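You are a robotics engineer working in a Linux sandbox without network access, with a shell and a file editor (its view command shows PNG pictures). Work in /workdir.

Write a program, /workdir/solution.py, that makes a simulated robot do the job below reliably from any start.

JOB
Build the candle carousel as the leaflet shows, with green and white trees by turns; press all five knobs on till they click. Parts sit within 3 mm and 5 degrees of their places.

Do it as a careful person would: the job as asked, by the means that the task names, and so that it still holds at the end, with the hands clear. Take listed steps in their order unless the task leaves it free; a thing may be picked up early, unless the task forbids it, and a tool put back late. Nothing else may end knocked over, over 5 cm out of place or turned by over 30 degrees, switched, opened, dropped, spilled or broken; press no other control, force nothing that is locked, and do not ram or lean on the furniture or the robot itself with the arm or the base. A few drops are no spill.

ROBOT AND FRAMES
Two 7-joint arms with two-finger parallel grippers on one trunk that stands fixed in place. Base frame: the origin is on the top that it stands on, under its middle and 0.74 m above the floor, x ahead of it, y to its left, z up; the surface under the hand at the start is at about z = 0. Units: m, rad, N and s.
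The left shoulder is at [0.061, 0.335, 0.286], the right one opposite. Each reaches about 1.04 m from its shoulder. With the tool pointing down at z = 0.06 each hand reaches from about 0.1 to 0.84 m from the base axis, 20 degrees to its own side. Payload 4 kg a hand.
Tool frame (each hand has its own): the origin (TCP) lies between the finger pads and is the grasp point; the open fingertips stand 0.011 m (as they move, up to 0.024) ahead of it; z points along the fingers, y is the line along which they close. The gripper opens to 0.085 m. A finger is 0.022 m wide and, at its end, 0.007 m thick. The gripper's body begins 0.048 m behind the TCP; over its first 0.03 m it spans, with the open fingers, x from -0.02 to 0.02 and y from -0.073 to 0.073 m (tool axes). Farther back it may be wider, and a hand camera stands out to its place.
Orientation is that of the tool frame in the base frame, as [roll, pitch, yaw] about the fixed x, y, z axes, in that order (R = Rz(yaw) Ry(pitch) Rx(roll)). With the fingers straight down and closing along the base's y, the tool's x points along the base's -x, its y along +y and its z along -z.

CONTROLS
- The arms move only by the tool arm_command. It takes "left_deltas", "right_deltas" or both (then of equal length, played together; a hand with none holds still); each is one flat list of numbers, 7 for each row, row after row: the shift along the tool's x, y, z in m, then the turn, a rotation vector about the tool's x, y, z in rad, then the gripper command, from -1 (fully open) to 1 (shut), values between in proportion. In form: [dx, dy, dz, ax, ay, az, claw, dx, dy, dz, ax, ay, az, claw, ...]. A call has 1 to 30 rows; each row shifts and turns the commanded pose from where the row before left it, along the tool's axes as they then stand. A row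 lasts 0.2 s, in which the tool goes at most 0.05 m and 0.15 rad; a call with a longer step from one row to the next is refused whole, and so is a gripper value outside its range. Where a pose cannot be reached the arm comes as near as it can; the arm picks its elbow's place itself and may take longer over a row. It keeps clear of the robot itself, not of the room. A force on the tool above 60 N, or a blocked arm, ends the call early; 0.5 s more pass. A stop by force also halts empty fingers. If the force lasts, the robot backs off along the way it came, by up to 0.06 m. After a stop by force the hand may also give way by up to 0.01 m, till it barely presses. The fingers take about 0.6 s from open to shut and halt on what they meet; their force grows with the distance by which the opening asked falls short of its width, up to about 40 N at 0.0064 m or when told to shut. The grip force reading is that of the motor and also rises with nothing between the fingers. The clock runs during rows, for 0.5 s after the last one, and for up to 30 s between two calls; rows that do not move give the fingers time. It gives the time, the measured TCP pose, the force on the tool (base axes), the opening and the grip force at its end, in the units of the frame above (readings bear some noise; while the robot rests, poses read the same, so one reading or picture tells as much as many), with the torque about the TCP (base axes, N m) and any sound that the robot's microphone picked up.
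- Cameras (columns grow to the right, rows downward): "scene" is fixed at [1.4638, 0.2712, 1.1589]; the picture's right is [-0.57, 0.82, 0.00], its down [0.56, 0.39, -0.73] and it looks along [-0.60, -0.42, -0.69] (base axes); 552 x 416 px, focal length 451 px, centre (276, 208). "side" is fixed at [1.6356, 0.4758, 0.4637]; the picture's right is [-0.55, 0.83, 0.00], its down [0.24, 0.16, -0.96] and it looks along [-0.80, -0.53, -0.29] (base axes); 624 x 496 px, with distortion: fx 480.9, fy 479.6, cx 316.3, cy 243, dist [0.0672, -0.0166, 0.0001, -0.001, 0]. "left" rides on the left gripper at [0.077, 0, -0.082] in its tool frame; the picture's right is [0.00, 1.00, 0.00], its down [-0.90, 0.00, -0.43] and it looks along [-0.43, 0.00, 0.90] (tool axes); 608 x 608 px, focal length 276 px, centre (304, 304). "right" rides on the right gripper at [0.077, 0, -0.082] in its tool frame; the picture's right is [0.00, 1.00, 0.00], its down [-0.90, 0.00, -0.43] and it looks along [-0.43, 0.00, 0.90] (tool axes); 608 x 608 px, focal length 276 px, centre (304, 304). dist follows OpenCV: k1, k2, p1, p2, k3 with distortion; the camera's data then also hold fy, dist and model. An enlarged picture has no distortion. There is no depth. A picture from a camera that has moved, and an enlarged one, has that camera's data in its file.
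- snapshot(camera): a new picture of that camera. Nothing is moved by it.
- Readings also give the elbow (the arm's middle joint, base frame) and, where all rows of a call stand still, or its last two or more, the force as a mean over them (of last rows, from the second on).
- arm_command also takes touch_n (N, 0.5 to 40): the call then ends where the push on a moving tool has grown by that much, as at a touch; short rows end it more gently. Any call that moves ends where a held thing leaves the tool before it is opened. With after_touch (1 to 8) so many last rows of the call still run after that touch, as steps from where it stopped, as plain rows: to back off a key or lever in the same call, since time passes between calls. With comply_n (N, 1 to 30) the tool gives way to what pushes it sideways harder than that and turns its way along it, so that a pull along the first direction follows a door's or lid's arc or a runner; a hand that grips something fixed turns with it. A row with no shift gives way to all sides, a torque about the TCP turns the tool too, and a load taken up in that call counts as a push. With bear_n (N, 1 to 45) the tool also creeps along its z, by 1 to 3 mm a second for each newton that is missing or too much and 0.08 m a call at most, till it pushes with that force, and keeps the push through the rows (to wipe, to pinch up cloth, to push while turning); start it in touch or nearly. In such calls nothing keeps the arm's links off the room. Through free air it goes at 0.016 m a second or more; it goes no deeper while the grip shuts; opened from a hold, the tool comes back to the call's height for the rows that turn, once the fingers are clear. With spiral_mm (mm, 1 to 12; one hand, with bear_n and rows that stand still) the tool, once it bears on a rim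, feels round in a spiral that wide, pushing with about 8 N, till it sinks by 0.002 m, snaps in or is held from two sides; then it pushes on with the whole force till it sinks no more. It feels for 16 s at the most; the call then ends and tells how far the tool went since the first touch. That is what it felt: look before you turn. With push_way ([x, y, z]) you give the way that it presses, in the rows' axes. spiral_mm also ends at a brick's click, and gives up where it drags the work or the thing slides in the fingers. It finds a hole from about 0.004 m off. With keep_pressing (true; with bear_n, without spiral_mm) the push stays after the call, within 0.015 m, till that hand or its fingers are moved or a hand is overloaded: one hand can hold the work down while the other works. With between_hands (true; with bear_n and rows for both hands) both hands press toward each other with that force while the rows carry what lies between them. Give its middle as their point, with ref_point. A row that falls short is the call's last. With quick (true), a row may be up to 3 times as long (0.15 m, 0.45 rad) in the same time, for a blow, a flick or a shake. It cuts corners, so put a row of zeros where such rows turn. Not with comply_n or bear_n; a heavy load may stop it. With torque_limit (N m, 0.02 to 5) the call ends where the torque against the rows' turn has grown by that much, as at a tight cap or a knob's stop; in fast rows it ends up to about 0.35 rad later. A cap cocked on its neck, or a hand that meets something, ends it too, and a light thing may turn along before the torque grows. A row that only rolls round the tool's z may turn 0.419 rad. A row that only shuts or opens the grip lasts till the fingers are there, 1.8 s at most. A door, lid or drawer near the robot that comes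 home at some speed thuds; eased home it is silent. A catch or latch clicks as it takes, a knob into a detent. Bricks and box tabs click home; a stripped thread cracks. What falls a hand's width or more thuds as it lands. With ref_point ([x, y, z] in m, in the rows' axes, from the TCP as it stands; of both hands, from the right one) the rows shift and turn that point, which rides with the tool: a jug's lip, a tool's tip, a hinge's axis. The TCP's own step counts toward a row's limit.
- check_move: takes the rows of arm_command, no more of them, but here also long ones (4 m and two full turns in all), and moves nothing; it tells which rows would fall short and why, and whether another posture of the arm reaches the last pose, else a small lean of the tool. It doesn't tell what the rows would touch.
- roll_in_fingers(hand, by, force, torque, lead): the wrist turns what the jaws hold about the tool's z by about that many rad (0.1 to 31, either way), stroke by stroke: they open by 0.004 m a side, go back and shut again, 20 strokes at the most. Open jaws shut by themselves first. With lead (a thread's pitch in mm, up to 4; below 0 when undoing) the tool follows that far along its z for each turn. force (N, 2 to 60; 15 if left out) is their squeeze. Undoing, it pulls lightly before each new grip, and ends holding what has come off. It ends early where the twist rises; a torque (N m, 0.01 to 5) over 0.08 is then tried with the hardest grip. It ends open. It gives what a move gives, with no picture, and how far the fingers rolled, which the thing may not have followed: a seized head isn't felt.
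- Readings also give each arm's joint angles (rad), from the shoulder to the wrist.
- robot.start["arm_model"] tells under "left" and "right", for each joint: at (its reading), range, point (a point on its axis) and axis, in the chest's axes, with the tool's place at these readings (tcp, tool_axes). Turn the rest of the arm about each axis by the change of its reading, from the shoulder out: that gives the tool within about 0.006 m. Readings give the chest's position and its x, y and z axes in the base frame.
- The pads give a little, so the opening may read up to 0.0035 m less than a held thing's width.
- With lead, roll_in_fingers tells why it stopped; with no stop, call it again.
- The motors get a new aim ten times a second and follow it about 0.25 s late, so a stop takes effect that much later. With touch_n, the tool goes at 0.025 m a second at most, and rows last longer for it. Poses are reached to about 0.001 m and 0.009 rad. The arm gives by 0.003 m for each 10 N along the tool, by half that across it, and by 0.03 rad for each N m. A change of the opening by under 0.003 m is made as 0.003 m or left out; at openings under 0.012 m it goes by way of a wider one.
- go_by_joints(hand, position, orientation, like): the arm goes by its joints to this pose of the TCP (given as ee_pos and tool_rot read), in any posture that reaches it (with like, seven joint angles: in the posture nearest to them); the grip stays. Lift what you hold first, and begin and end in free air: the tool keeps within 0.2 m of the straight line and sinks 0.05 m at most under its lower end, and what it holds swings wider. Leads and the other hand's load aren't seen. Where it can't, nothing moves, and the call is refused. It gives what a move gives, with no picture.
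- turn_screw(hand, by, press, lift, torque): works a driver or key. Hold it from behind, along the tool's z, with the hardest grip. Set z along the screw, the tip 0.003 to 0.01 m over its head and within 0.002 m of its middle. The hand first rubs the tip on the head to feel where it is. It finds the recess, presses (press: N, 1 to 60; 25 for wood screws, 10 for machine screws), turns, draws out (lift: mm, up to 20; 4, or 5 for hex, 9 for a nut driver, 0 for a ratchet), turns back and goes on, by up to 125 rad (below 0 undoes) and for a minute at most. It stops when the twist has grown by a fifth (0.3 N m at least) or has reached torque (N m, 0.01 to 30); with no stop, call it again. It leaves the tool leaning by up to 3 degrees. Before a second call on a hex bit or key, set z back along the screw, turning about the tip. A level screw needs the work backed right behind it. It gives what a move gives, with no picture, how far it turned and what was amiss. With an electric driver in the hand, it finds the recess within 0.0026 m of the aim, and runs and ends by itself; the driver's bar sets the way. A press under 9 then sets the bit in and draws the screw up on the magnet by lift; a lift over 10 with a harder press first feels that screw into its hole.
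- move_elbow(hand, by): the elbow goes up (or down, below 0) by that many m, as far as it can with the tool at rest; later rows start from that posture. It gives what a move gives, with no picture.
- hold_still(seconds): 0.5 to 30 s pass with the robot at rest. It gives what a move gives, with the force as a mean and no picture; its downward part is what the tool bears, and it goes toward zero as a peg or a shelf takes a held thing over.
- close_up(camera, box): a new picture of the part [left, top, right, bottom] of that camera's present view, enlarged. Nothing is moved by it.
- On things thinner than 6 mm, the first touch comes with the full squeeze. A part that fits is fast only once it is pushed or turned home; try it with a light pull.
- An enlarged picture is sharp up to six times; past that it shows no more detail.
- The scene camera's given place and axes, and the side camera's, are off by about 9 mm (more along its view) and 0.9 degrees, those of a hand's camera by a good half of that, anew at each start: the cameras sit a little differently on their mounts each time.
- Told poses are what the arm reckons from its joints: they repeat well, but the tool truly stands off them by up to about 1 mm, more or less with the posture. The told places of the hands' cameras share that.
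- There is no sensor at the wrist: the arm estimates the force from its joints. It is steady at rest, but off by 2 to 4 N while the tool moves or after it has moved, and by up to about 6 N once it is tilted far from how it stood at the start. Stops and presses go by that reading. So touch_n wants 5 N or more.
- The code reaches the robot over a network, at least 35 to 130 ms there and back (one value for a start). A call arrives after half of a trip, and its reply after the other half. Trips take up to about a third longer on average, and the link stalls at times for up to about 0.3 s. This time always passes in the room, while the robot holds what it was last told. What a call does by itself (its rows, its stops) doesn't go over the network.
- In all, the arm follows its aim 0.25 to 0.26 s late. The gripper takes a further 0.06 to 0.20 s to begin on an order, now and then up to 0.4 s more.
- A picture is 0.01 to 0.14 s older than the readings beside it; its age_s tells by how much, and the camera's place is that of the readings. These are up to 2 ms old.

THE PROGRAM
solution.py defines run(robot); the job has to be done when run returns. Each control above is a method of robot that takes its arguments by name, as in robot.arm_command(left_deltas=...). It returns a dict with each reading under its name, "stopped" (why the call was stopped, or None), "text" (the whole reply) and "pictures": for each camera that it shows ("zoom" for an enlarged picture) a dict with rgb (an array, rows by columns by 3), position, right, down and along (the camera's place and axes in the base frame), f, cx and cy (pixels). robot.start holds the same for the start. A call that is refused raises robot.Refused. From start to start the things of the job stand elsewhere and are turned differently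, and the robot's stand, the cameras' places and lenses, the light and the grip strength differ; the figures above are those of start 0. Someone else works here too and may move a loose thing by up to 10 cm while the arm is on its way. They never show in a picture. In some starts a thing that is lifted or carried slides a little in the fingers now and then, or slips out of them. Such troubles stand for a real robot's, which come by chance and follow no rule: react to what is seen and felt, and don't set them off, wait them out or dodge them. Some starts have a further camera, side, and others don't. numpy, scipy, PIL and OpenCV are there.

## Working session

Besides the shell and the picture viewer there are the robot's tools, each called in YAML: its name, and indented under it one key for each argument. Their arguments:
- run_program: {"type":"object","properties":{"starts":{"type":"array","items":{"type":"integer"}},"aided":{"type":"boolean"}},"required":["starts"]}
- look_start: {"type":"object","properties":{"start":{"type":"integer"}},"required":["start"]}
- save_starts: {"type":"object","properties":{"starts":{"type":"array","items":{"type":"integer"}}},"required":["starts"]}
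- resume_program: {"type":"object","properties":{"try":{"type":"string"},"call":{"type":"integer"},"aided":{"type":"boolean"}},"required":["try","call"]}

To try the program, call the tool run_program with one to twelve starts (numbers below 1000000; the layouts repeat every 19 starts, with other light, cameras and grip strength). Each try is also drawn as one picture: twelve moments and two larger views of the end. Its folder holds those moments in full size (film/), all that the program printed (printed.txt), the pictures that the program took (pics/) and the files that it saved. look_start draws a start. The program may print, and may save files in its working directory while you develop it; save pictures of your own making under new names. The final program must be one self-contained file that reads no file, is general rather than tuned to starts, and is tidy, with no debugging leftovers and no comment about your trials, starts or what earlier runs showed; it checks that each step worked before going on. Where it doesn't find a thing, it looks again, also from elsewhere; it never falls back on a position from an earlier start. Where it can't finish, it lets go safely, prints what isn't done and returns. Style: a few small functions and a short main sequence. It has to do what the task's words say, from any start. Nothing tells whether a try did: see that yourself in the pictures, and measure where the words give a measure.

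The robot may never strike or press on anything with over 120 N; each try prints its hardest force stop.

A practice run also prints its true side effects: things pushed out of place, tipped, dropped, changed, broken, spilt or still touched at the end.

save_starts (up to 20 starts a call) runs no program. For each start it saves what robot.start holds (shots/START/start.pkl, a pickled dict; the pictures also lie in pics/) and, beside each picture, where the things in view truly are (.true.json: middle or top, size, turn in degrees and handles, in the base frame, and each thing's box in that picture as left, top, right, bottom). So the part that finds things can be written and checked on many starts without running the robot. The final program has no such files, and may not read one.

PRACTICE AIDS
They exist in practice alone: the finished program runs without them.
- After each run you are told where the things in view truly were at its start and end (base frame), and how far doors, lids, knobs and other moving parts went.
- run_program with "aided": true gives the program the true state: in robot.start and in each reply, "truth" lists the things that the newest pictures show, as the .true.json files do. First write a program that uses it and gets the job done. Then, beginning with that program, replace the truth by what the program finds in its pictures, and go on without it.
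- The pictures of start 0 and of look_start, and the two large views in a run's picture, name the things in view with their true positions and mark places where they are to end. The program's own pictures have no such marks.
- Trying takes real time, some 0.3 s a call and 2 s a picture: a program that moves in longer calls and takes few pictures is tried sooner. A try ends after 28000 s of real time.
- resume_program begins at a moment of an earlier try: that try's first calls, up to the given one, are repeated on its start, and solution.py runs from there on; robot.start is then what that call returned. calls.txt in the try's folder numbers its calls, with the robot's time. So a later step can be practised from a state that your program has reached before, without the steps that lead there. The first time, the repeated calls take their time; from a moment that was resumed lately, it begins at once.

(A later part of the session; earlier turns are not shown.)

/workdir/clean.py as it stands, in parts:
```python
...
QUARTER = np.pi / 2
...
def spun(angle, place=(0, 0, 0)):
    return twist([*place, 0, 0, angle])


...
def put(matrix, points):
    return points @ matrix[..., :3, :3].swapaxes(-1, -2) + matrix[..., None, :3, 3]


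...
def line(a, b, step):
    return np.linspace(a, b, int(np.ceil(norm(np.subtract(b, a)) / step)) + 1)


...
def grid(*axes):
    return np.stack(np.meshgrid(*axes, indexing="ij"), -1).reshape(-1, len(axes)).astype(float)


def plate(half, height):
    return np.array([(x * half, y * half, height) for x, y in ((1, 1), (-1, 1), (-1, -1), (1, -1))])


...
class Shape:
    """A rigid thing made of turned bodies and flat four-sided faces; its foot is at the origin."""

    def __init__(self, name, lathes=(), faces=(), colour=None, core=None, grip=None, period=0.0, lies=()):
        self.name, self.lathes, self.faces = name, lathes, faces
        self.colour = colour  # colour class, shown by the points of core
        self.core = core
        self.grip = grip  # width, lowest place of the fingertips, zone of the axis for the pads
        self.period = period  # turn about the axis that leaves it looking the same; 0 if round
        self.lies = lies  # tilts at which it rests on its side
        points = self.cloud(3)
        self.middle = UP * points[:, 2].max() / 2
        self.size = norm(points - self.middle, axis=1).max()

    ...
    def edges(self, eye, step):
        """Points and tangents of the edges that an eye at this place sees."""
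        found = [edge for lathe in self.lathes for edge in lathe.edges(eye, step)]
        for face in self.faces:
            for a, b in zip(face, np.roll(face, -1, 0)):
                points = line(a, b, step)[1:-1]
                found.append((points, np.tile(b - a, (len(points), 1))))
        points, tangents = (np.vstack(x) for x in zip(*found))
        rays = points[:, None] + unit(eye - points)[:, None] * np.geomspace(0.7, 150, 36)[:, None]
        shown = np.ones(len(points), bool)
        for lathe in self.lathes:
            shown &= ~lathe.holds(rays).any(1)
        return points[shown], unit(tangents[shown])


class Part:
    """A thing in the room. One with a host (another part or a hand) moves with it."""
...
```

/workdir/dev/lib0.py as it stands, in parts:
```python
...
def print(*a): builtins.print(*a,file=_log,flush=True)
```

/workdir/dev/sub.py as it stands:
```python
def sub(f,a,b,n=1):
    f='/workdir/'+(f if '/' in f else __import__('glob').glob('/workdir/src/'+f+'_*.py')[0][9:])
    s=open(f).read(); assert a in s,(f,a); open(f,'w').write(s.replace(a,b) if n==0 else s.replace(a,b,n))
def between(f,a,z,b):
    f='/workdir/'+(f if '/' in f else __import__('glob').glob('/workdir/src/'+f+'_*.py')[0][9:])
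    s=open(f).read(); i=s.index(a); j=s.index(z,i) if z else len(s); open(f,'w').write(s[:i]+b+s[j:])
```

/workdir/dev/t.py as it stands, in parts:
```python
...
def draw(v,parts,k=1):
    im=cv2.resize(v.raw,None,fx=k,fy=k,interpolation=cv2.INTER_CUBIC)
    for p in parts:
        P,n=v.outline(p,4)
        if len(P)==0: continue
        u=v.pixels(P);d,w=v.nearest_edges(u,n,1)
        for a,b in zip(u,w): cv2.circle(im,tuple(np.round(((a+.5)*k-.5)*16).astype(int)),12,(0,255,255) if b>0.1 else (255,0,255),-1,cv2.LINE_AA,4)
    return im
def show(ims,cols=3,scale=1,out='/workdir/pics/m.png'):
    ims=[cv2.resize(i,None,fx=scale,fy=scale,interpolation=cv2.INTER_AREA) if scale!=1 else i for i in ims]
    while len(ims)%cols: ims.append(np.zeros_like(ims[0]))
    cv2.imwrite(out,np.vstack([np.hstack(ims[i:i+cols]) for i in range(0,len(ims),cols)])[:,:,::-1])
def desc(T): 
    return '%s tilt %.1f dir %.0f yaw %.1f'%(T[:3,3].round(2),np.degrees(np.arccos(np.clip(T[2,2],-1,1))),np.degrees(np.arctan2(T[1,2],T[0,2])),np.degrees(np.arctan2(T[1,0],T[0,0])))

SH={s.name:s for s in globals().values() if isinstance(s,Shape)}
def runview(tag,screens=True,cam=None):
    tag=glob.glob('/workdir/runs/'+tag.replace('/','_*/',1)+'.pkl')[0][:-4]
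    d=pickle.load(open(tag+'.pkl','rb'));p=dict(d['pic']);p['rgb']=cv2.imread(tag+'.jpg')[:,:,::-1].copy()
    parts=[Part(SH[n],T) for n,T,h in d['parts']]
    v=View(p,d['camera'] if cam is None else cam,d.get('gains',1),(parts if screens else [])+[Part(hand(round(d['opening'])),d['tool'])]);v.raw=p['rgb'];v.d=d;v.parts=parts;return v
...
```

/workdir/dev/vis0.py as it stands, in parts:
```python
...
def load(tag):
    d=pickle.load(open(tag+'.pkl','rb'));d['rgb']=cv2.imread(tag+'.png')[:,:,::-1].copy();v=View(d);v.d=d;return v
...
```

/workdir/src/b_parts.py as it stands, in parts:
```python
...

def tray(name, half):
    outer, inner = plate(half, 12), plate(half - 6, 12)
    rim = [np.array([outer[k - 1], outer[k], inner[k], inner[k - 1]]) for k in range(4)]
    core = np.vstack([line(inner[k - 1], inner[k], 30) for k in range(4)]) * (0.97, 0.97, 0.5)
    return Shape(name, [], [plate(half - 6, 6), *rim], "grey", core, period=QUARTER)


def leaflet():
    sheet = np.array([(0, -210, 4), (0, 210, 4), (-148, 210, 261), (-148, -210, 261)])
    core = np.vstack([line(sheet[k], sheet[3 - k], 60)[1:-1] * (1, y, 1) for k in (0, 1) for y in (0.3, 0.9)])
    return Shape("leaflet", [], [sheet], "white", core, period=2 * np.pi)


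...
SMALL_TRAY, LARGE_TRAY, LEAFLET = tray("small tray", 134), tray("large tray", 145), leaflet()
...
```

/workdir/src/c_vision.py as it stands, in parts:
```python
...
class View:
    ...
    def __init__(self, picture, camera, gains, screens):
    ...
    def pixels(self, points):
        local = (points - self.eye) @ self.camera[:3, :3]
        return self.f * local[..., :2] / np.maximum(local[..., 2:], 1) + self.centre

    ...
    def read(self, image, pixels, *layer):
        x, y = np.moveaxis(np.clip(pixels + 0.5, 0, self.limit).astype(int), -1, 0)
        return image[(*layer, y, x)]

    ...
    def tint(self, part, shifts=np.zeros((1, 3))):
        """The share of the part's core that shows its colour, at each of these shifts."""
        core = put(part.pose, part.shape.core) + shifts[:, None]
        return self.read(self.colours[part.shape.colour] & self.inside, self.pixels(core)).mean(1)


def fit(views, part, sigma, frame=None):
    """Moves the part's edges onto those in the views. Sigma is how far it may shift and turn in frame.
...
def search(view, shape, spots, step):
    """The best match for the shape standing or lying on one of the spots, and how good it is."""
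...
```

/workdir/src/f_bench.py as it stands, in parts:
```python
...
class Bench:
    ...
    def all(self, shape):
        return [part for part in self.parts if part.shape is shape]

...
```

```bash
cd /workdir; grep -v '^  [lr] t' runs/012_start9/log.txt | sed 's/moved \[0.0, 0.0, 0.0\]//; s/ dir -*[0-9]*//' | cut -c1-170; grep -h CAL runs/012_start1*/log.txt; grep -h TEXT runs/012*/log.txt | cut -c1-400 | head -5
```

```text
v001 left by overviews zoom 1.0 real 18
    search 1.5s v001 base m 0.53 tint 1.00 [598.2, 17.6, -0.0] tilt 0.0 yaw 6.5  TRUE err [8.2, 4.6, -0.0] tilt 0 yaw 96.0
v002 right by overviews zoom 1.0 real 31
    search 1.3s v002 base m 0.27 tint 1.00 [591.0, 13.8, -0.0] tilt 0.0 yaw 6.8  TRUE err [1.0, 0.8, -0.0] tilt 0 yaw 96.0
v003 right by calibrate zoom 2.6 real 39
    locate v003 base m 0.19 tint 1.00 [589.5, 10.9, -6.1] tilt 0.3 yaw 6.2 moved [-8.7, -6.7, -6.1] TRUE err [-0.4, -2.1, -6.1] tilt 0 yaw 96.0
v004 right by calibrate zoom 2.6 real 45
    locate v004 base m 0.21 tint 1.00 [593.3, 12.3, -7.7] tilt 0.3 yaw 6.1 moved [-4.9, -5.3, -7.7] TRUE err [3.4, -0.7, -7.7] tilt 0 yaw 96.0
v005 right by calibrate zoom 3.7 real 49
    locate v005 base m 0.31 tint 1.00 [593.1, 16.7, -11.7] tilt 0.2 yaw 5.8 moved [-5.1, -0.9, -11.7] TRUE err [3.1, 3.6, -11.7] tilt 0 yaw 96.0
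v006 right by calibrate zoom 2.7 real 54
    locate v006 base m 0.22 tint 1.00 [597.1, 14.8, -7.0] tilt 0.3 yaw 5.9 moved [-1.1, -2.8, -7.0] TRUE err [7.0, 1.8, -7.0] tilt 0 yaw 96.0
v007 right by calibrate zoom 3.7 real 58
    locate v007 base m 0.24 tint 1.00 [594.0, 9.0, -9.1] tilt 0.2 yaw 5.9 moved [-4.2, -8.6, -9.1] TRUE err [4.1, -4.1, -9.1] tilt 0 yaw 96.0
v008 right by calibrate zoom 2.6 real 63
    locate v008 base m 0.21 tint 1.00 [585.9, 13.8, -9.0] tilt 0.3 yaw 6.0 moved [-12.3, -3.7, -9.0] TRUE err [-4.0, 0.8, -9.0] tilt 0 yaw 96.0
CAL right [-2.0, 3.6, -17.8, -0.7, -1.7, -1.8] [590.1, 13.4, 3.3] tilt 0.0 yaw 5.6 TRUE err [0.1, 0.4, 3.3] tilt 0 yaw 96.0 gains [1.11 1.1  1.04]
v009 left by calibrate zoom 2.6 real 79
    locate v009 base m 0.58 tint 1.00 [590.7, 20.8, 4.8] tilt 0.3 yaw 5.4 moved [0.6, 7.4, 1.5] TRUE err [0.8, 7.7, 4.8] tilt 0 yaw 96.0
v010 left by calibrate zoom 2.6 real 84
    locate v010 base m 0.63 tint 1.00 [582.9, 15.3, 4.6] tilt 0.2 yaw 5.3 moved [-7.2, 1.9, 1.3] TRUE err [-7.0, 2.4, 4.6] tilt 0 yaw 96.0
v011 left by calibrate zoom 3.7 real 89
    locate v011 base m 0.67 tint 1.00 [583.2, 18.6, 3.0] tilt 0.3 yaw 5.4 moved [-7.0, 5.1, -0.3] TRUE err [-6.7, 5.5, 3.0] tilt 0 yaw 96.0
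v012 left by calibrate zoom 2.7 real 94
    locate v012 base m 0.63 tint 1.00 [589.0, 21.9, 2.3] tilt 0.4 yaw 5.4 moved [-1.1, 8.4, -1.0] TRUE err [-0.9, 8.8, 2.3] tilt 0 yaw 96.0
v013 left by calibrate zoom 3.7 real 98
    locate v013 base m 0.60 tint 1.00 [595.2, 20.1, 3.4] tilt 0.3 yaw 5.4 moved [5.0, 6.6, 0.1] TRUE err [5.2, 7.0, 3.4] tilt 0 yaw 96.0
v014 left by calibrate zoom 2.6 real 103
    locate v014 base m 0.56 tint 1.00 [597.5, 14.3, 5.0] tilt 0.2 yaw 5.4 moved [7.4, 0.9, 1.7] TRUE err [7.5, 1.3, 5.0] tilt 0 yaw 96.0
CAL left [6.4, -3.8, 2.9, 4.3, 1.6, -1.3] [590.1, 12.8, 0.2] tilt 0.0 yaw 5.5 TRUE err [0.1, -0.2, 0.2] tilt 0 yaw 96.0 gains [0.95 0.95 0.95]
v015 left by overviews zoom 1.0 real 110
    search 2.7s v015 leaflet m 0.50 tint 0.94 [415.7, -26.8, 0.0] tilt 0.0 yaw -3.0  
    search 0.5s v015 small tray m 0.26 tint 0.65 [624.5, 317.0, 0.0] tilt 0.0 yaw -0.3  
    search 0.5s v015 large tray m 0.35 tint 0.70 [635.1, 305.5, 0.0] tilt 0.0 yaw -0.3  
v016 right by overviews zoom 1.0 real 126
    search 2.0s v016 leaflet m 0.41 tint 1.00 [419.3, -30.2, 0.0] tilt 0.0 yaw -4.1  
    search 0.5s v016 small tray m 0.33 tint 0.68 [632.6, -252.6, -0.0] tilt 0.0 yaw 0.2  
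    search 0.6s v016 large tray m 0.23 tint 0.64 [279.0, 22.5, 0.0] tilt 0.0 yaw -1.8  
v017 left by survey zoom 2.1 real 142
    locate v017 large tray m 0.25 tint 0.82 [634.2, 305.1, 0.2] tilt 0.0 yaw 0.0 moved [-0.9, -0.4, 0.1] 
    search 3.1s v017 turntable m 0.38 tint 1.00 [543.4, 221.2, 0.3] tilt 0.0 yaw 0.3  TRUE err [-1.6, -1.8, -5.7] tilt 0 yaw 0.0
    search 0.6s v017 roof m 0.43 tint 1.00 [552.4, 378.7, 0.4] tilt 0.0 yaw 0.0  TRUE err [-1.6, 1.7, -5.6] tilt 0 yaw 90.0
    search 0.4s v017 fan m 0.56 tint 1.00 [691.3, 259.2, 0.1] tilt 0.0 yaw -0.1  TRUE err [1.3, -0.8, -5.9] tilt 0 yaw 0.0
    search 2.8s v017 top knob m 0.57 tint 1.00 [645.1, 403.6, 12.1] tilt 111.6 yaw -152.2  
v018 right by survey zoom 2.0 real 163
    locate v018 small tray m 0.20 tint 0.72 [635.2, -255.1, 0.0] tilt 0.0 yaw 0.0 moved [2.6, -2.5, 0.0] 
    search 0.2s v018 candle m 0.55 tint 1.00 [738.4, -221.9, 6.0] tilt 0.0 yaw -0.0  TRUE err [-1.6, 0.1, -0.5] tilt 0 yaw 0.0
    search 0.2s v018 candle m 0.53 tint 1.00 [738.6, -288.6, 6.1] tilt 0.0 yaw -0.0  TRUE err [-1.4, -0.6, -0.4] tilt 0 yaw 0.0
    search 0.1s v018 candle m 0.51 tint 1.00 [738.6, -354.1, 6.1] tilt 0.0 yaw -0.0  TRUE err [-1.4, 0.9, -0.4] tilt 0 yaw 0.0
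    search 0.1s v018 candle m 0.51 tint 1.00 [738.6, -155.8, 6.0] tilt 0.0 yaw 0.0  TRUE err [-1.4, -0.8, -0.5] tilt 0 yaw 0.0
    search 1.5s v018 green tree m 0.39 tint 1.00 [606.1, -354.2, 6.0] tilt 0.0 yaw 0.0  TRUE err [-0.9, 0.8, -0.5] tilt 0 yaw 0.0
    search 1.4s v018 green tree m 0.30 tint 1.00 [606.1, -288.1, 6.0] tilt 0.0 yaw 0.0  TRUE err [-0.9, -0.1, -0.5] tilt 0 yaw 0.0
    search 4.8s v018 white tree m 0.44 tint 1.00 [606.1, -155.8, 6.0] tilt 0.0 yaw -0.0  TRUE err [-0.9, -0.8, -0.5] tilt 0 yaw 0.0
    search 5.0s v018 white tree m 0.41 tint 1.00 [595.5, -234.3, 6.0] tilt 0.0 yaw 0.0  TRUE err [-0.5, -0.3, -0.5] tilt 0 yaw -38.0
    search 5.0s v018 pillar m 0.42 tint 1.00 [540.2, -222.1, 6.0] tilt 0.0 yaw -0.0  TRUE err [0.2, -0.1, -1.5] tilt 0 yaw 0.0
    search 5.0s v018 pillar m 0.41 tint 1.00 [539.9, -288.2, 6.0] tilt 0.0 yaw 0.0  TRUE err [-0.1, -0.1, -1.5] tilt 0 yaw 0.0
    search 5.0s v018 pillar m 0.40 tint 1.00 [540.0, -155.9, 6.0] tilt 0.0 yaw -0.0  TRUE err [0.0, -0.9, -1.5] tilt 0 yaw 0.0
    search 5.2s v018 pillar m 0.28 tint 1.00 [543.2, -350.5, 6.0] tilt 0.0 yaw 0.0  TRUE err [3.2, 4.5, -1.5] tilt 0 yaw 0.0
    search 1.6s v018 knob m 0.55 tint 1.00 [671.9, -354.0, 6.0] tilt 0.0 yaw 0.0  
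    search 1.0s v018 knob m 0.51 tint 1.00 [645.8, -143.2, 6.0] tilt 0.0 yaw 0.0  
    search 0.9s v018 knob m 0.49 tint 1.00 [658.9, -264.4, 6.0] tilt 0.0 yaw 0.0  
    search 0.9s v018 knob m 0.40 tint 1.00 [673.3, -221.2, 6.0] tilt 0.0 yaw -0.0  
real 202.225811958313
CAL right [1.6, -0.7, -0.8, -0.3, 3.7, 3.5] [537.1, 0.5, -0.1] tilt 0.0 dir 0 yaw 88.9 TRUE err [-1.9, 0.5, -0.1] tilt 0 yaw 89.0 gains [0.98 0.97 0.93]
CAL left [3.6, 0.7, 7.1, -1.1, -12.0, 10.2] [538.7, 0.5, 0.1] tilt 0.0 dir 0 yaw 89.3 TRUE err [-0.3, 0.5, 0.1] tilt 0 yaw 89.0 gains [1.08 1.03 0.96]
CAL right [2.6, -5.8, 1.2, -8.7, -1.1, 0.6] [601.2, -25.9, -0.0] tilt 0.0 dir 0 yaw 0.8 TRUE err [0.2, -0.9, -0.0] tilt 0 yaw 91.0 gains [1.06 0.98 0.92]
CAL left [-0.2, -1.2, -5.3, 9.0, -8.1, 4.5] [601.0, -25.6, -0.0] tilt 0.0 dir 0 yaw 0.9 TRUE err [-0.0, -0.6, -0.0] tilt 0 yaw 91.0 gains [0.75 0.68 0.65]
```

```bash
cd /workdir/dev && cat > ov.py <<'E'
from t import *
# usage: ov.py cols scale tags...   draws the recorded fits
ims=[]
for t in sys.argv[3:]:
    v=runview(t.rstrip('-'));ps=[Part(SH[n],T) for n,B,T,m in v.d['fits']]
    names={p.shape.name for p in ps}
    v.screens=[s for s in v.screens if not any(s.shape is p.shape and norm(s.middle-p.middle)<15 for p in ps)]
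    im=draw(v,[] if t[-1]=='-' else ps);cv2.putText(im,t,(5,15),0,.5,(255,255,0),1);ims.append(im)
show(ims,int(sys.argv[1]),float(sys.argv[2]))
E
sed -i "s|tag=glob.glob('/workdir/runs/'+tag.replace('/','_\*/',1)+'.pkl')\[0\]\[:-4\]|r,n=tag.split('/');r=r.split('.');tag=glob.glob('/workdir/runs/%s_start%s/%s.pkl'%(r[0],r[1] if len(r)>1 else '*',n))[0][:-4]|" t.py; python3 ov.py 3 1 012.9/v015 012.9/v017 012.9/v018 012.13/v016 012.13/v017 012.10/v018
```

```text
(no output)
```

View /workdir/pics/m.png

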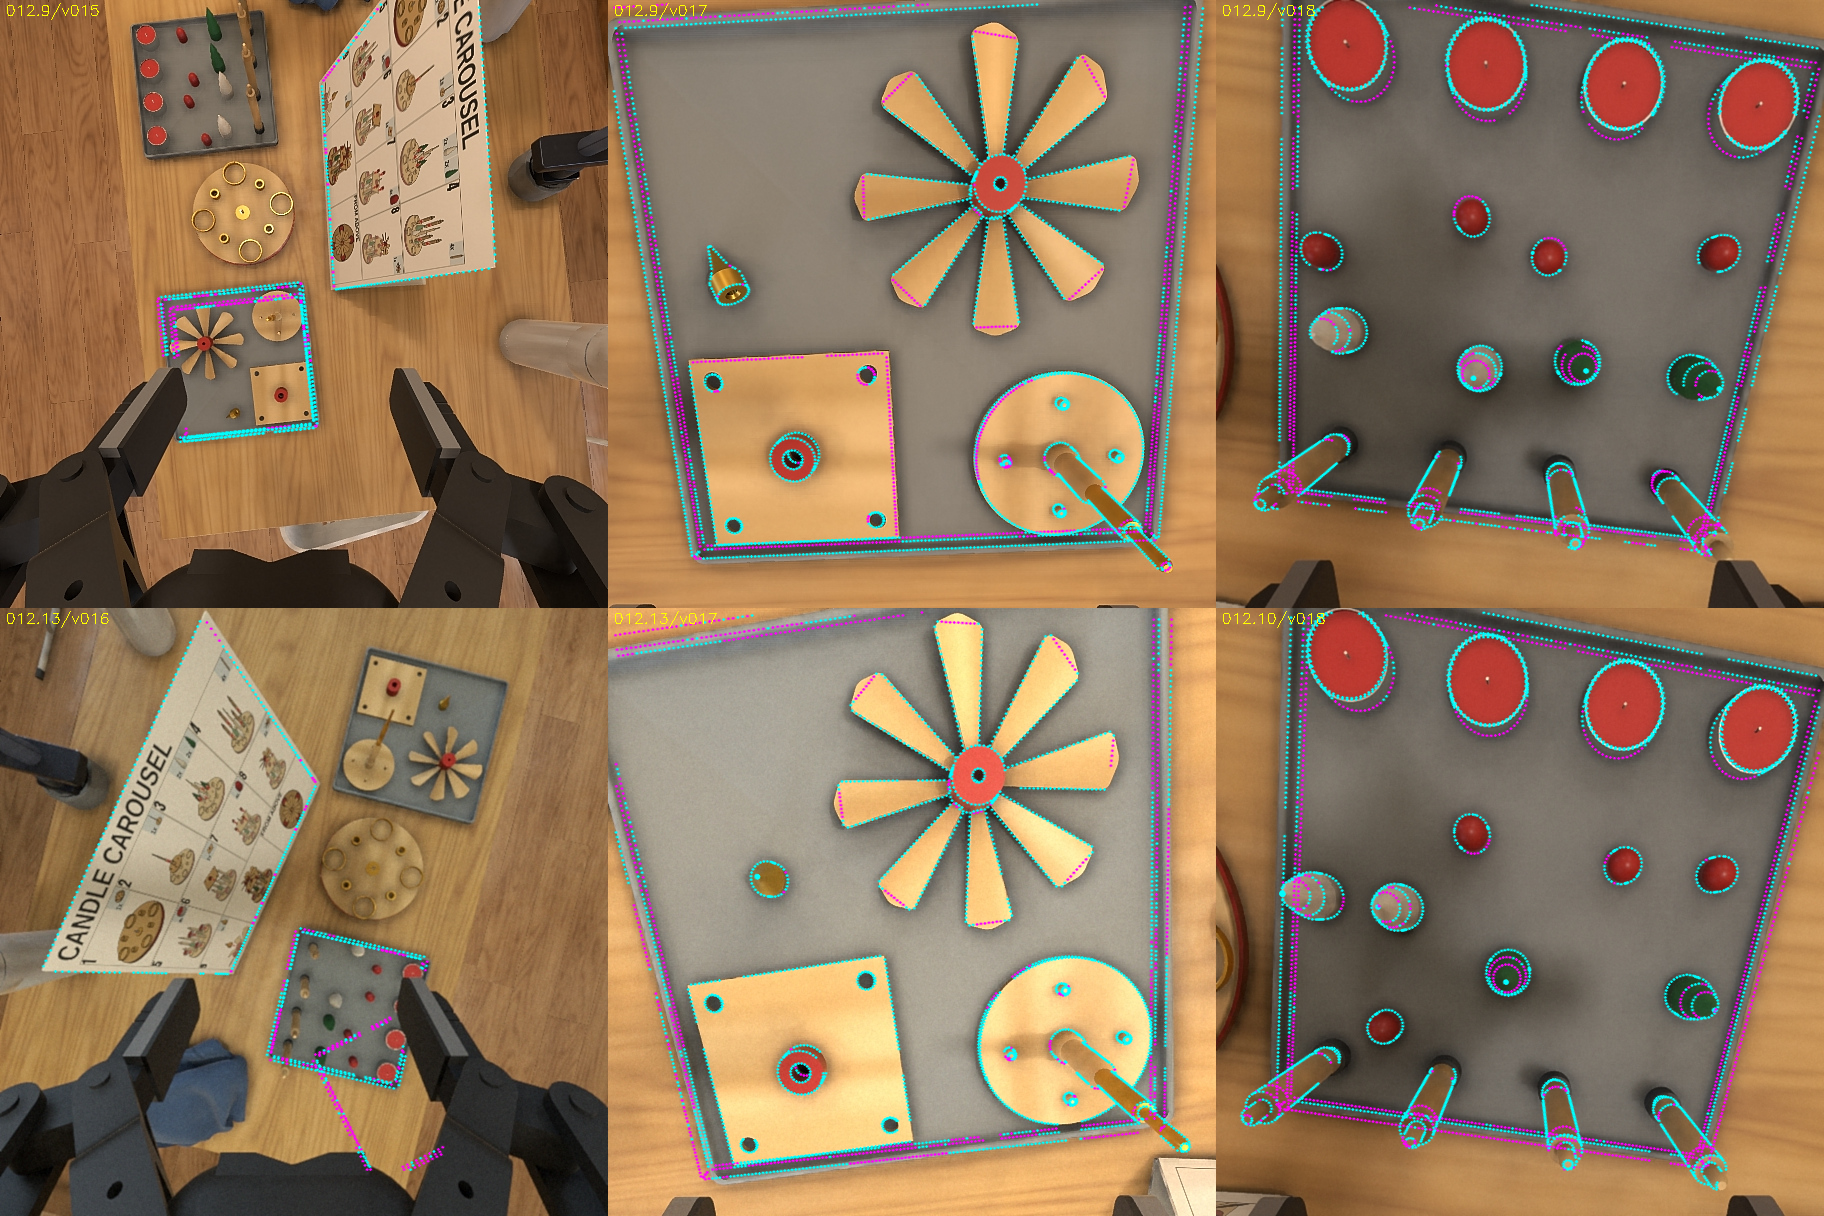

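```bash
cd /workdir/dev && cat > t7.py <<'E'
from t import *
ims=[]
for t,(x,y) in (('012.9/v017',(635,305)),('012.9/v018',(635,-255)),('012.10/v018',(585,-255))):
    v=runview(t);print(v.eye)
    # profiles across the four rims at z=12
    for k in range(4):
        a=k*np.pi/2;r=np.arange(115,160,0.25);s=np.arange(-60,60,1.)
        P=put(spun(a,(x,y,0)),grid(r,s,[12])).reshape(len(r),len(s),3)
        im=cv2.remap(v.raw,v.pixels(P).astype(np.float32),None,cv2.INTER_LINEAR)
        im=cv2.resize(im,(240,360));e=put(inv(spun(a,(x,y,0))),v.eye)[0]
        for rr in range(120,160,5): cv2.putText(im,str(rr),(0,int((rr-115)*8)+4),0,.4,(255,255,0));cv2.line(im,(28,(rr-115)*8),(40,(rr-115)*8),(255,255,0))
        cv2.putText(im,'eye %.0f %.0f'%(e[0],e[2]),(100,15),0,.5,(255,255,255));ims.append(im)
show(ims,6)
E
python3 t7.py
```

```text
[634.16 305.66 337.13]
[ 631.81 -252.68  336.92]
[ 587.33 -253.54  335.86]
```

View /workdir/pics/m.png

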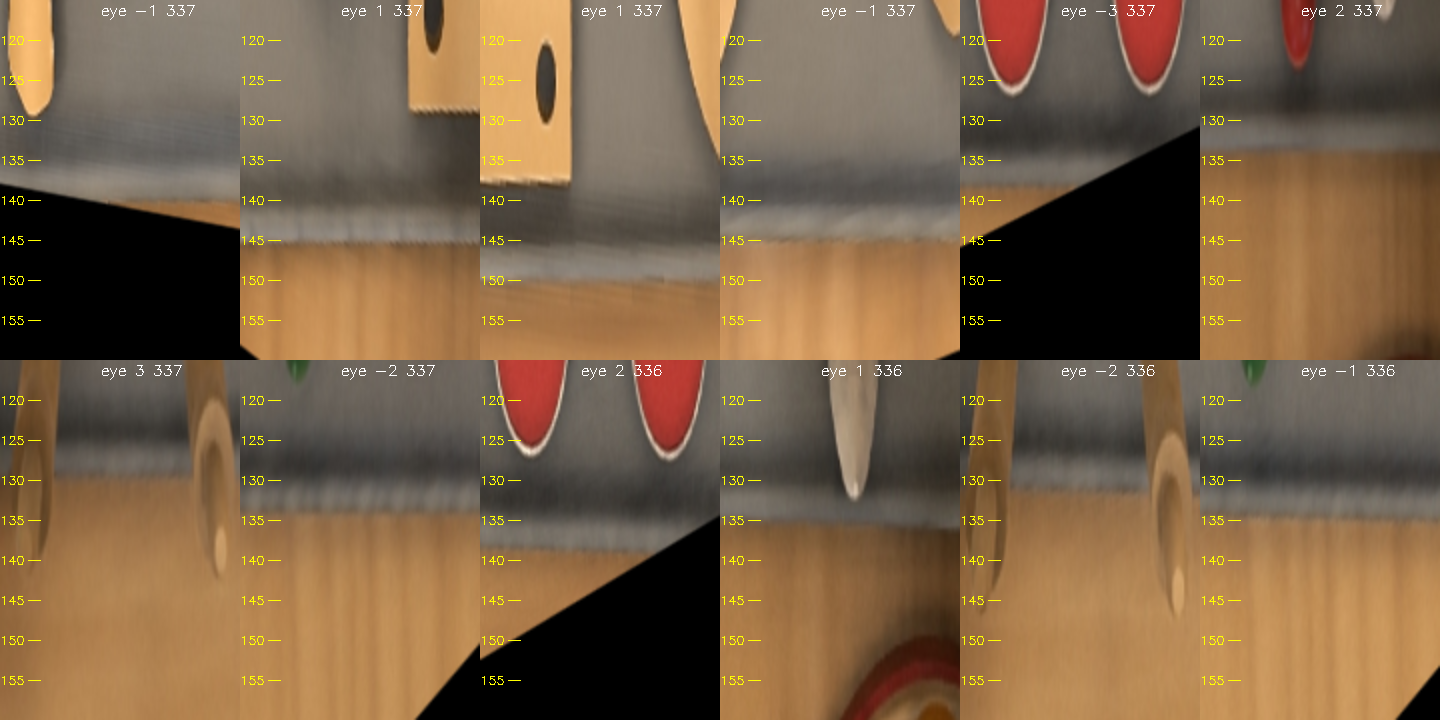

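```bash
cd /workdir && PYTHONPATH=dev python3 - <<'E'
from sub import *
sub('a','''    def __init__(self, name, lathes=(), faces=(), colour=None, core=None, grip=None, period=0.0, lies=()):
        self.name, self.lathes, self.faces = name, lathes, faces
''','''    def __init__(self, name, lathes, faces, colour=None, core=None, grip=None, period=0.0, lies=(), crisp=None):
        self.name, self.lathes, self.faces = name, lathes, faces
        self.crisp = crisp or faces  # polygons whose edges show
''')
sub('a','''        for face in self.faces:
            for a, b in zip(face,''','''        for face in self.crisp:
            for a, b in zip(face,''')
between('b','def tray','def leaflet','''def tray(name, half):
    outer, inner = plate(half, 12), plate(half - 5, 12)
    rim = [np.array([outer[k - 1], outer[k], inner[k], inner[k - 1]]) for k in range(4)]
    core = np.vstack([line(inner[k - 1], inner[k], 30) for k in range(4)])
    return Shape(name, [], [plate(half - 5, 6), *rim], "grey", core, period=QUARTER, crisp=[outer])


''')
E
cd dev; cat > t7.py <<'E'
from t import *
for n in (9,10,13):
  for s,h0,tags in ((LARGE_TRAY,145,('v015','v016','v017')),(SMALL_TRAY,134,('v015','v016','v018'))):
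    vs=[runview(f'012.{n}/{t}',False) for t in tags]
    for v in vs[:2]:
        for s2 in (SMALL_TRAY,LARGE_TRAY):
            if s is LARGE_TRAY: m,p=search(v,s2,grid(*[range(-300, 300, 6)] * 2, [0]) + v.eye * (1, 1, 0),6);print('   ',v.d['arm'],s2.name,round(m,2),p and desc(p.pose),p and v.tint(p))
    v=vs[0 if s is LARGE_TRAY else 1]
    m,p=search(v,s,grid(*[range(-300, 300, 6)] * 2, [0]) + v.eye * (1, 1, 0),6)
    for h in (h0-2,h0-1,h0,h0+1):
        q=Part(tray('x',h),p.pose);fit(vs,q,(3,3,5,.001,.001,.05));m=fit(vs,q,(3,3,5,.001,.001,.05))[0];print(n,s.name,h,round(m,2),desc(q.pose))
E
python3 t7.py
```

```text
    left small tray 0.32 [630.28 316.81   0.01] tilt 0.0 dir 163 yaw -0.2 [0.68]
    left large tray 0.49 [633.6  305.36   0.02] tilt 0.0 dir -79 yaw -0.2 [0.73]
    right small tray 0.59 [ 638.44 -252.89   -0.04] tilt 0.0 dir -50 yaw 0.1 [0.72]
    right large tray 0.33 [281.86  28.92   0.04] tilt 0.0 dir 8 yaw -3.1 [0.59]
9 large tray 143 0.48 [632.21 307.23  -0.08] tilt 0.0 dir 2 yaw 0.0
9 large tray 144 0.44 [634.34 305.12   2.43] tilt 0.0 dir -1 yaw 0.0
9 large tray 145 0.47 [634.35 305.11   0.18] tilt 0.0 dir -22 yaw 0.0
9 large tray 146 0.48 [634.39 305.13  -2.03] tilt 0.0 dir 33 yaw 0.0
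9 small tray 132 0.42 [ 637.34 -253.17    0.1 ] tilt 0.0 dir 111 yaw 0.1
9 small tray 133 0.41 [ 637.43 -253.2    -2.3 ] tilt 0.0 dir -37 yaw 0.0
9 small tray 134 0.5 [ 639.32 -255.11   -0.01] tilt 0.0 dir 128 yaw 0.0
9 small tray 135 0.49 [ 639.4  -255.15   -2.38] tilt 0.0 dir -152 yaw 0.0
    left small tray 0.31 [580.28 316.88   0.01] tilt 0.0 dir 160 yaw -0.2 [0.75]
    left large tray 0.48 [579.58 305.67   0.  ] tilt 0.0 dir -18 yaw 0.0 [0.89]
    right small tray 0.56 [ 586.96 -253.19    0.01] tilt 0.0 dir 25 yaw -0.1 [0.9]
    right large tray 0.23 [219.79   7.71  -0.  ] tilt 0.0 dir -75 yaw 1.8 [0.77]
10 large tray 143 0.4 [577.73 307.35   0.35] tilt 0.0 dir -20 yaw -0.0
10 large tray 144 0.49 [579.88 305.3    2.74] tilt 0.0 dir -37 yaw -0.0
10 large tray 145 0.48 [579.87 305.33   0.56] tilt 0.0 dir 16 yaw -0.0
10 large tray 146 0.45 [579.85 305.31  -1.7 ] tilt 0.0 dir -17 yaw -0.0
10 small tray 132 0.43 [ 586.86 -252.71    2.93] tilt 0.0 dir 29 yaw -0.5
10 small tray 133 0.42 [ 586.87 -252.71    0.5 ] tilt 0.0 dir 9 yaw -0.5
10 small tray 134 0.4 [ 586.87 -252.7    -1.94] tilt 0.0 dir 2 yaw -0.5
10 small tray 135 0.47 [ 588.79 -254.67    0.33] tilt 0.0 dir 4 yaw -0.4
    left small tray 0.3 [630.22 262.48   0.  ] tilt 0.0 dir 130 yaw -0.1 [0.65]
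    left large tray 0.47 [629.26 254.06  -0.05] tilt 0.0 dir -44 yaw 0.4 [0.7]
    right small tray 0.54 [ 624.05 -304.68   -0.  ] tilt 0.0 dir 41 yaw -0.5 [0.82]
    right large tray 0.08 [ 759.72 -415.46    0.  ] tilt 0.0 dir 120 yaw 47.8 [0.64]
13 large tray 143 0.42 [628.2  252.57  -0.2 ] tilt 0.0 dir 72 yaw -0.1
13 large tray 144 0.5 [630.34 254.56   2.19] tilt 0.0 dir -84 yaw -0.1
13 large tray 145 0.53 [630.33 254.6   -0.02] tilt 0.0 dir -99 yaw -0.1
13 large tray 146 0.52 [630.33 254.63  -2.22] tilt 0.0 dir -88 yaw -0.1
13 small tray 132 0.41 [ 622.69 -303.79    2.83] tilt 0.0 dir 83 yaw -0.5
13 small tray 133 0.42 [ 622.73 -303.78    0.41] tilt 0.0 dir 56 yaw -0.5
13 small tray 134 0.44 [ 624.56 -305.77    2.66] tilt 0.0 dir 52 yaw -0.5
13 small tray 135 0.47 [ 624.62 -305.78    0.28] tilt 0.0 dir 25 yaw -0.5
```

```bash
cd /workdir/dev && cat > col.py <<'E'
from t import *
import collections
S=collections.defaultdict(list)
for f in sorted(glob.glob('/workdir/runs/%s_start*/v*.pkl'%sys.argv[1])):
    d=pickle.load(open(f,'rb'))
    if not d['fits'] or np.all(d['gains']==1): continue
    r=f.split('/')[-2];v=runview(r[:3]+'.'+r[9:]+'/'+f[-8:-4])
    L=np.log(cv2.GaussianBlur(v.rgb,(0,0),1.2)+.01)
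    for n,B,T,m in d['fits']:
        if m<0.3: continue
        p=Part(SH[n],T);P=put(T,p.shape.core);u=v.pixels(P);u=u[((u>2)&(u<v.limit-2)).all(1)]
        c=v.read(L,u);S[n,r].append(c)
for k in sorted(S):
    c=np.vstack(S[k])
    if len(c): print('%-12s %-12s'%k,len(c),'r-g',np.percentile(c[:,0]-c[:,1],[10,50,90]),'g-b',np.percentile(c[:,1]-c[:,2],[10,50,90]),'r-b',np.percentile(c[:,0]-c[:,2],[10,50,90]),'G',np.exp(np.percentile(c[:,1],[10,50,90])))
E
python3 col.py 012
```

```text
candle       012_start10  64 r-g [1.07 1.1  1.16] g-b [0.18 0.2  0.21] r-b [1.26 1.29 1.36] G [0.23 0.24 0.25]
candle       012_start13  64 r-g [1.08 1.11 1.15] g-b [0.21 0.22 0.23] r-b [1.3  1.33 1.38] G [0.23 0.24 0.26]
candle       012_start9   64 r-g [1.1  1.12 1.16] g-b [0.2  0.21 0.22] r-b [1.3  1.33 1.37] G [0.25 0.26 0.27]
fan          012_start10  16 r-g [0.91 0.94 0.96] g-b [0.21 0.22 0.23] r-b [1.13 1.17 1.18] G [0.25 0.25 0.26]
fan          012_start13  16 r-g [0.97 1.01 1.02] g-b [0.21 0.22 0.23] r-b [1.19 1.23 1.24] G [0.26 0.26 0.27]
fan          012_start9   16 r-g [0.92 0.95 0.97] g-b [0.21 0.21 0.22] r-b [1.14 1.16 1.18] G [0.29 0.29 0.3 ]
green tree   012_start10  32 r-g [-0.61 -0.59 -0.55] g-b [0.58 0.61 0.63] r-b [-0.01  0.02  0.05] G [0.24 0.28 0.3 ]
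green tree   012_start13  64 r-g [-0.61 -0.55 -0.46] g-b [0.57 0.63 0.66] r-b [0.02 0.07 0.17] G [0.24 0.27 0.32]
green tree   012_start9   32 r-g [-0.6  -0.58 -0.55] g-b [0.61 0.63 0.65] r-b [0.01 0.05 0.1 ] G [0.25 0.28 0.32]
knob         012_start10  128 r-g [1.11 1.23 1.32] g-b [0.16 0.25 0.35] r-b [1.29 1.49 1.65] G [0.11 0.14 0.18]
knob         012_start13  128 r-g [1.12 1.24 1.33] g-b [0.19 0.26 0.33] r-b [1.32 1.5  1.64] G [0.12 0.16 0.19]
knob         012_start9   128 r-g [1.12 1.24 1.32] g-b [0.15 0.27 0.33] r-b [1.3  1.52 1.65] G [0.13 0.17 0.2 ]
large tray   012_start9   44 r-g [0.06 0.11 0.23] g-b [0.1  0.16 0.31] r-b [0.16 0.27 0.53] G [0.27 0.35 0.39]
leaflet      012_start10  30 r-g [0.13 0.14 0.18] g-b [0.19 0.2  0.33] r-b [0.32 0.34 0.53] G [0.49 0.67 0.75]
leaflet      012_start13  30 r-g [0.09 0.15 0.21] g-b [0.2  0.22 0.29] r-b [0.3  0.37 0.49] G [0.53 0.68 0.72]
leaflet      012_start9   31 r-g [0.13 0.14 0.17] g-b [0.19 0.2  0.29] r-b [0.33 0.35 0.46] G [0.53 0.66 0.77]
pillar       012_start10  192 r-g [0.26 0.3  0.34] g-b [0.43 0.52 0.59] r-b [0.7  0.82 0.92] G [0.32 0.35 0.44]
pillar       012_start13  192 r-g [0.27 0.32 0.35] g-b [0.47 0.54 0.61] r-b [0.74 0.86 0.95] G [0.33 0.36 0.43]
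pillar       012_start9   144 r-g [0.28 0.32 0.35] g-b [0.46 0.55 0.6 ] r-b [0.74 0.88 0.95] G [0.33 0.37 0.41]
roof         012_start10  16 r-g [1.21 1.22 1.24] g-b [0.21 0.23 0.25] r-b [1.43 1.46 1.49] G [0.16 0.17 0.18]
roof         012_start13  16 r-g [1.15 1.17 1.18] g-b [0.21 0.22 0.25] r-b [1.37 1.39 1.41] G [0.19 0.19 0.2 ]
roof         012_start9   16 r-g [1.14 1.15 1.17] g-b [0.19 0.21 0.22] r-b [1.35 1.36 1.38] G [0.21 0.22 0.23]
small tray   012_start10  40 r-g [0.06 0.11 0.16] g-b [0.11 0.16 0.22] r-b [0.17 0.28 0.36] G [0.27 0.32 0.39]
small tray   012_start9   40 r-g [0.06 0.14 0.28] g-b [0.12 0.19 0.38] r-b [0.19 0.33 0.64] G [0.25 0.37 0.48]
top knob     012_start10  32 r-g [0.21 0.34 0.41] g-b [0.8  1.08 1.27] r-b [1.01 1.41 1.67] G [0.31 0.46 0.54]
top knob     012_start13  32 r-g [0.34 0.38 0.4 ] g-b [0.75 0.95 1.08] r-b [1.1  1.34 1.48] G [0.28 0.29 0.34]
top knob     012_start9   32 r-g [0.29 0.32 0.36] g-b [0.9  0.99 1.12] r-b [1.19 1.32 1.47] G [0.31 0.32 0.54]
turntable    012_start10  16 r-g [0.24 0.25 0.28] g-b [0.41 0.45 0.49] r-b [0.65 0.7  0.77] G [0.52 0.57 0.61]
turntable    012_start13  16 r-g [0.17 0.24 0.32] g-b [0.41 0.44 0.49] r-b [0.59 0.68 0.81] G [0.55 0.59 0.63]
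turntable    012_start9   16 r-g [0.24 0.25 0.27] g-b [0.4  0.43 0.48] r-b [0.64 0.69 0.75] G [0.61 0.68 0.71]
white tree   012_start10  64 r-g [0.14 0.17 0.19] g-b [0.23 0.26 0.29] r-b [0.37 0.43 0.47] G [0.42 0.5  0.57]
white tree   012_start13  64 r-g [0.12 0.15 0.18] g-b [0.19 0.24 0.28] r-b [0.32 0.39 0.46] G [0.48 0.56 0.62]
white tree   012_start9   64 r-g [0.13 0.15 0.17] g-b [0.2  0.25 0.28] r-b [0.32 0.4  0.45] G [0.5  0.57 0.62]
```

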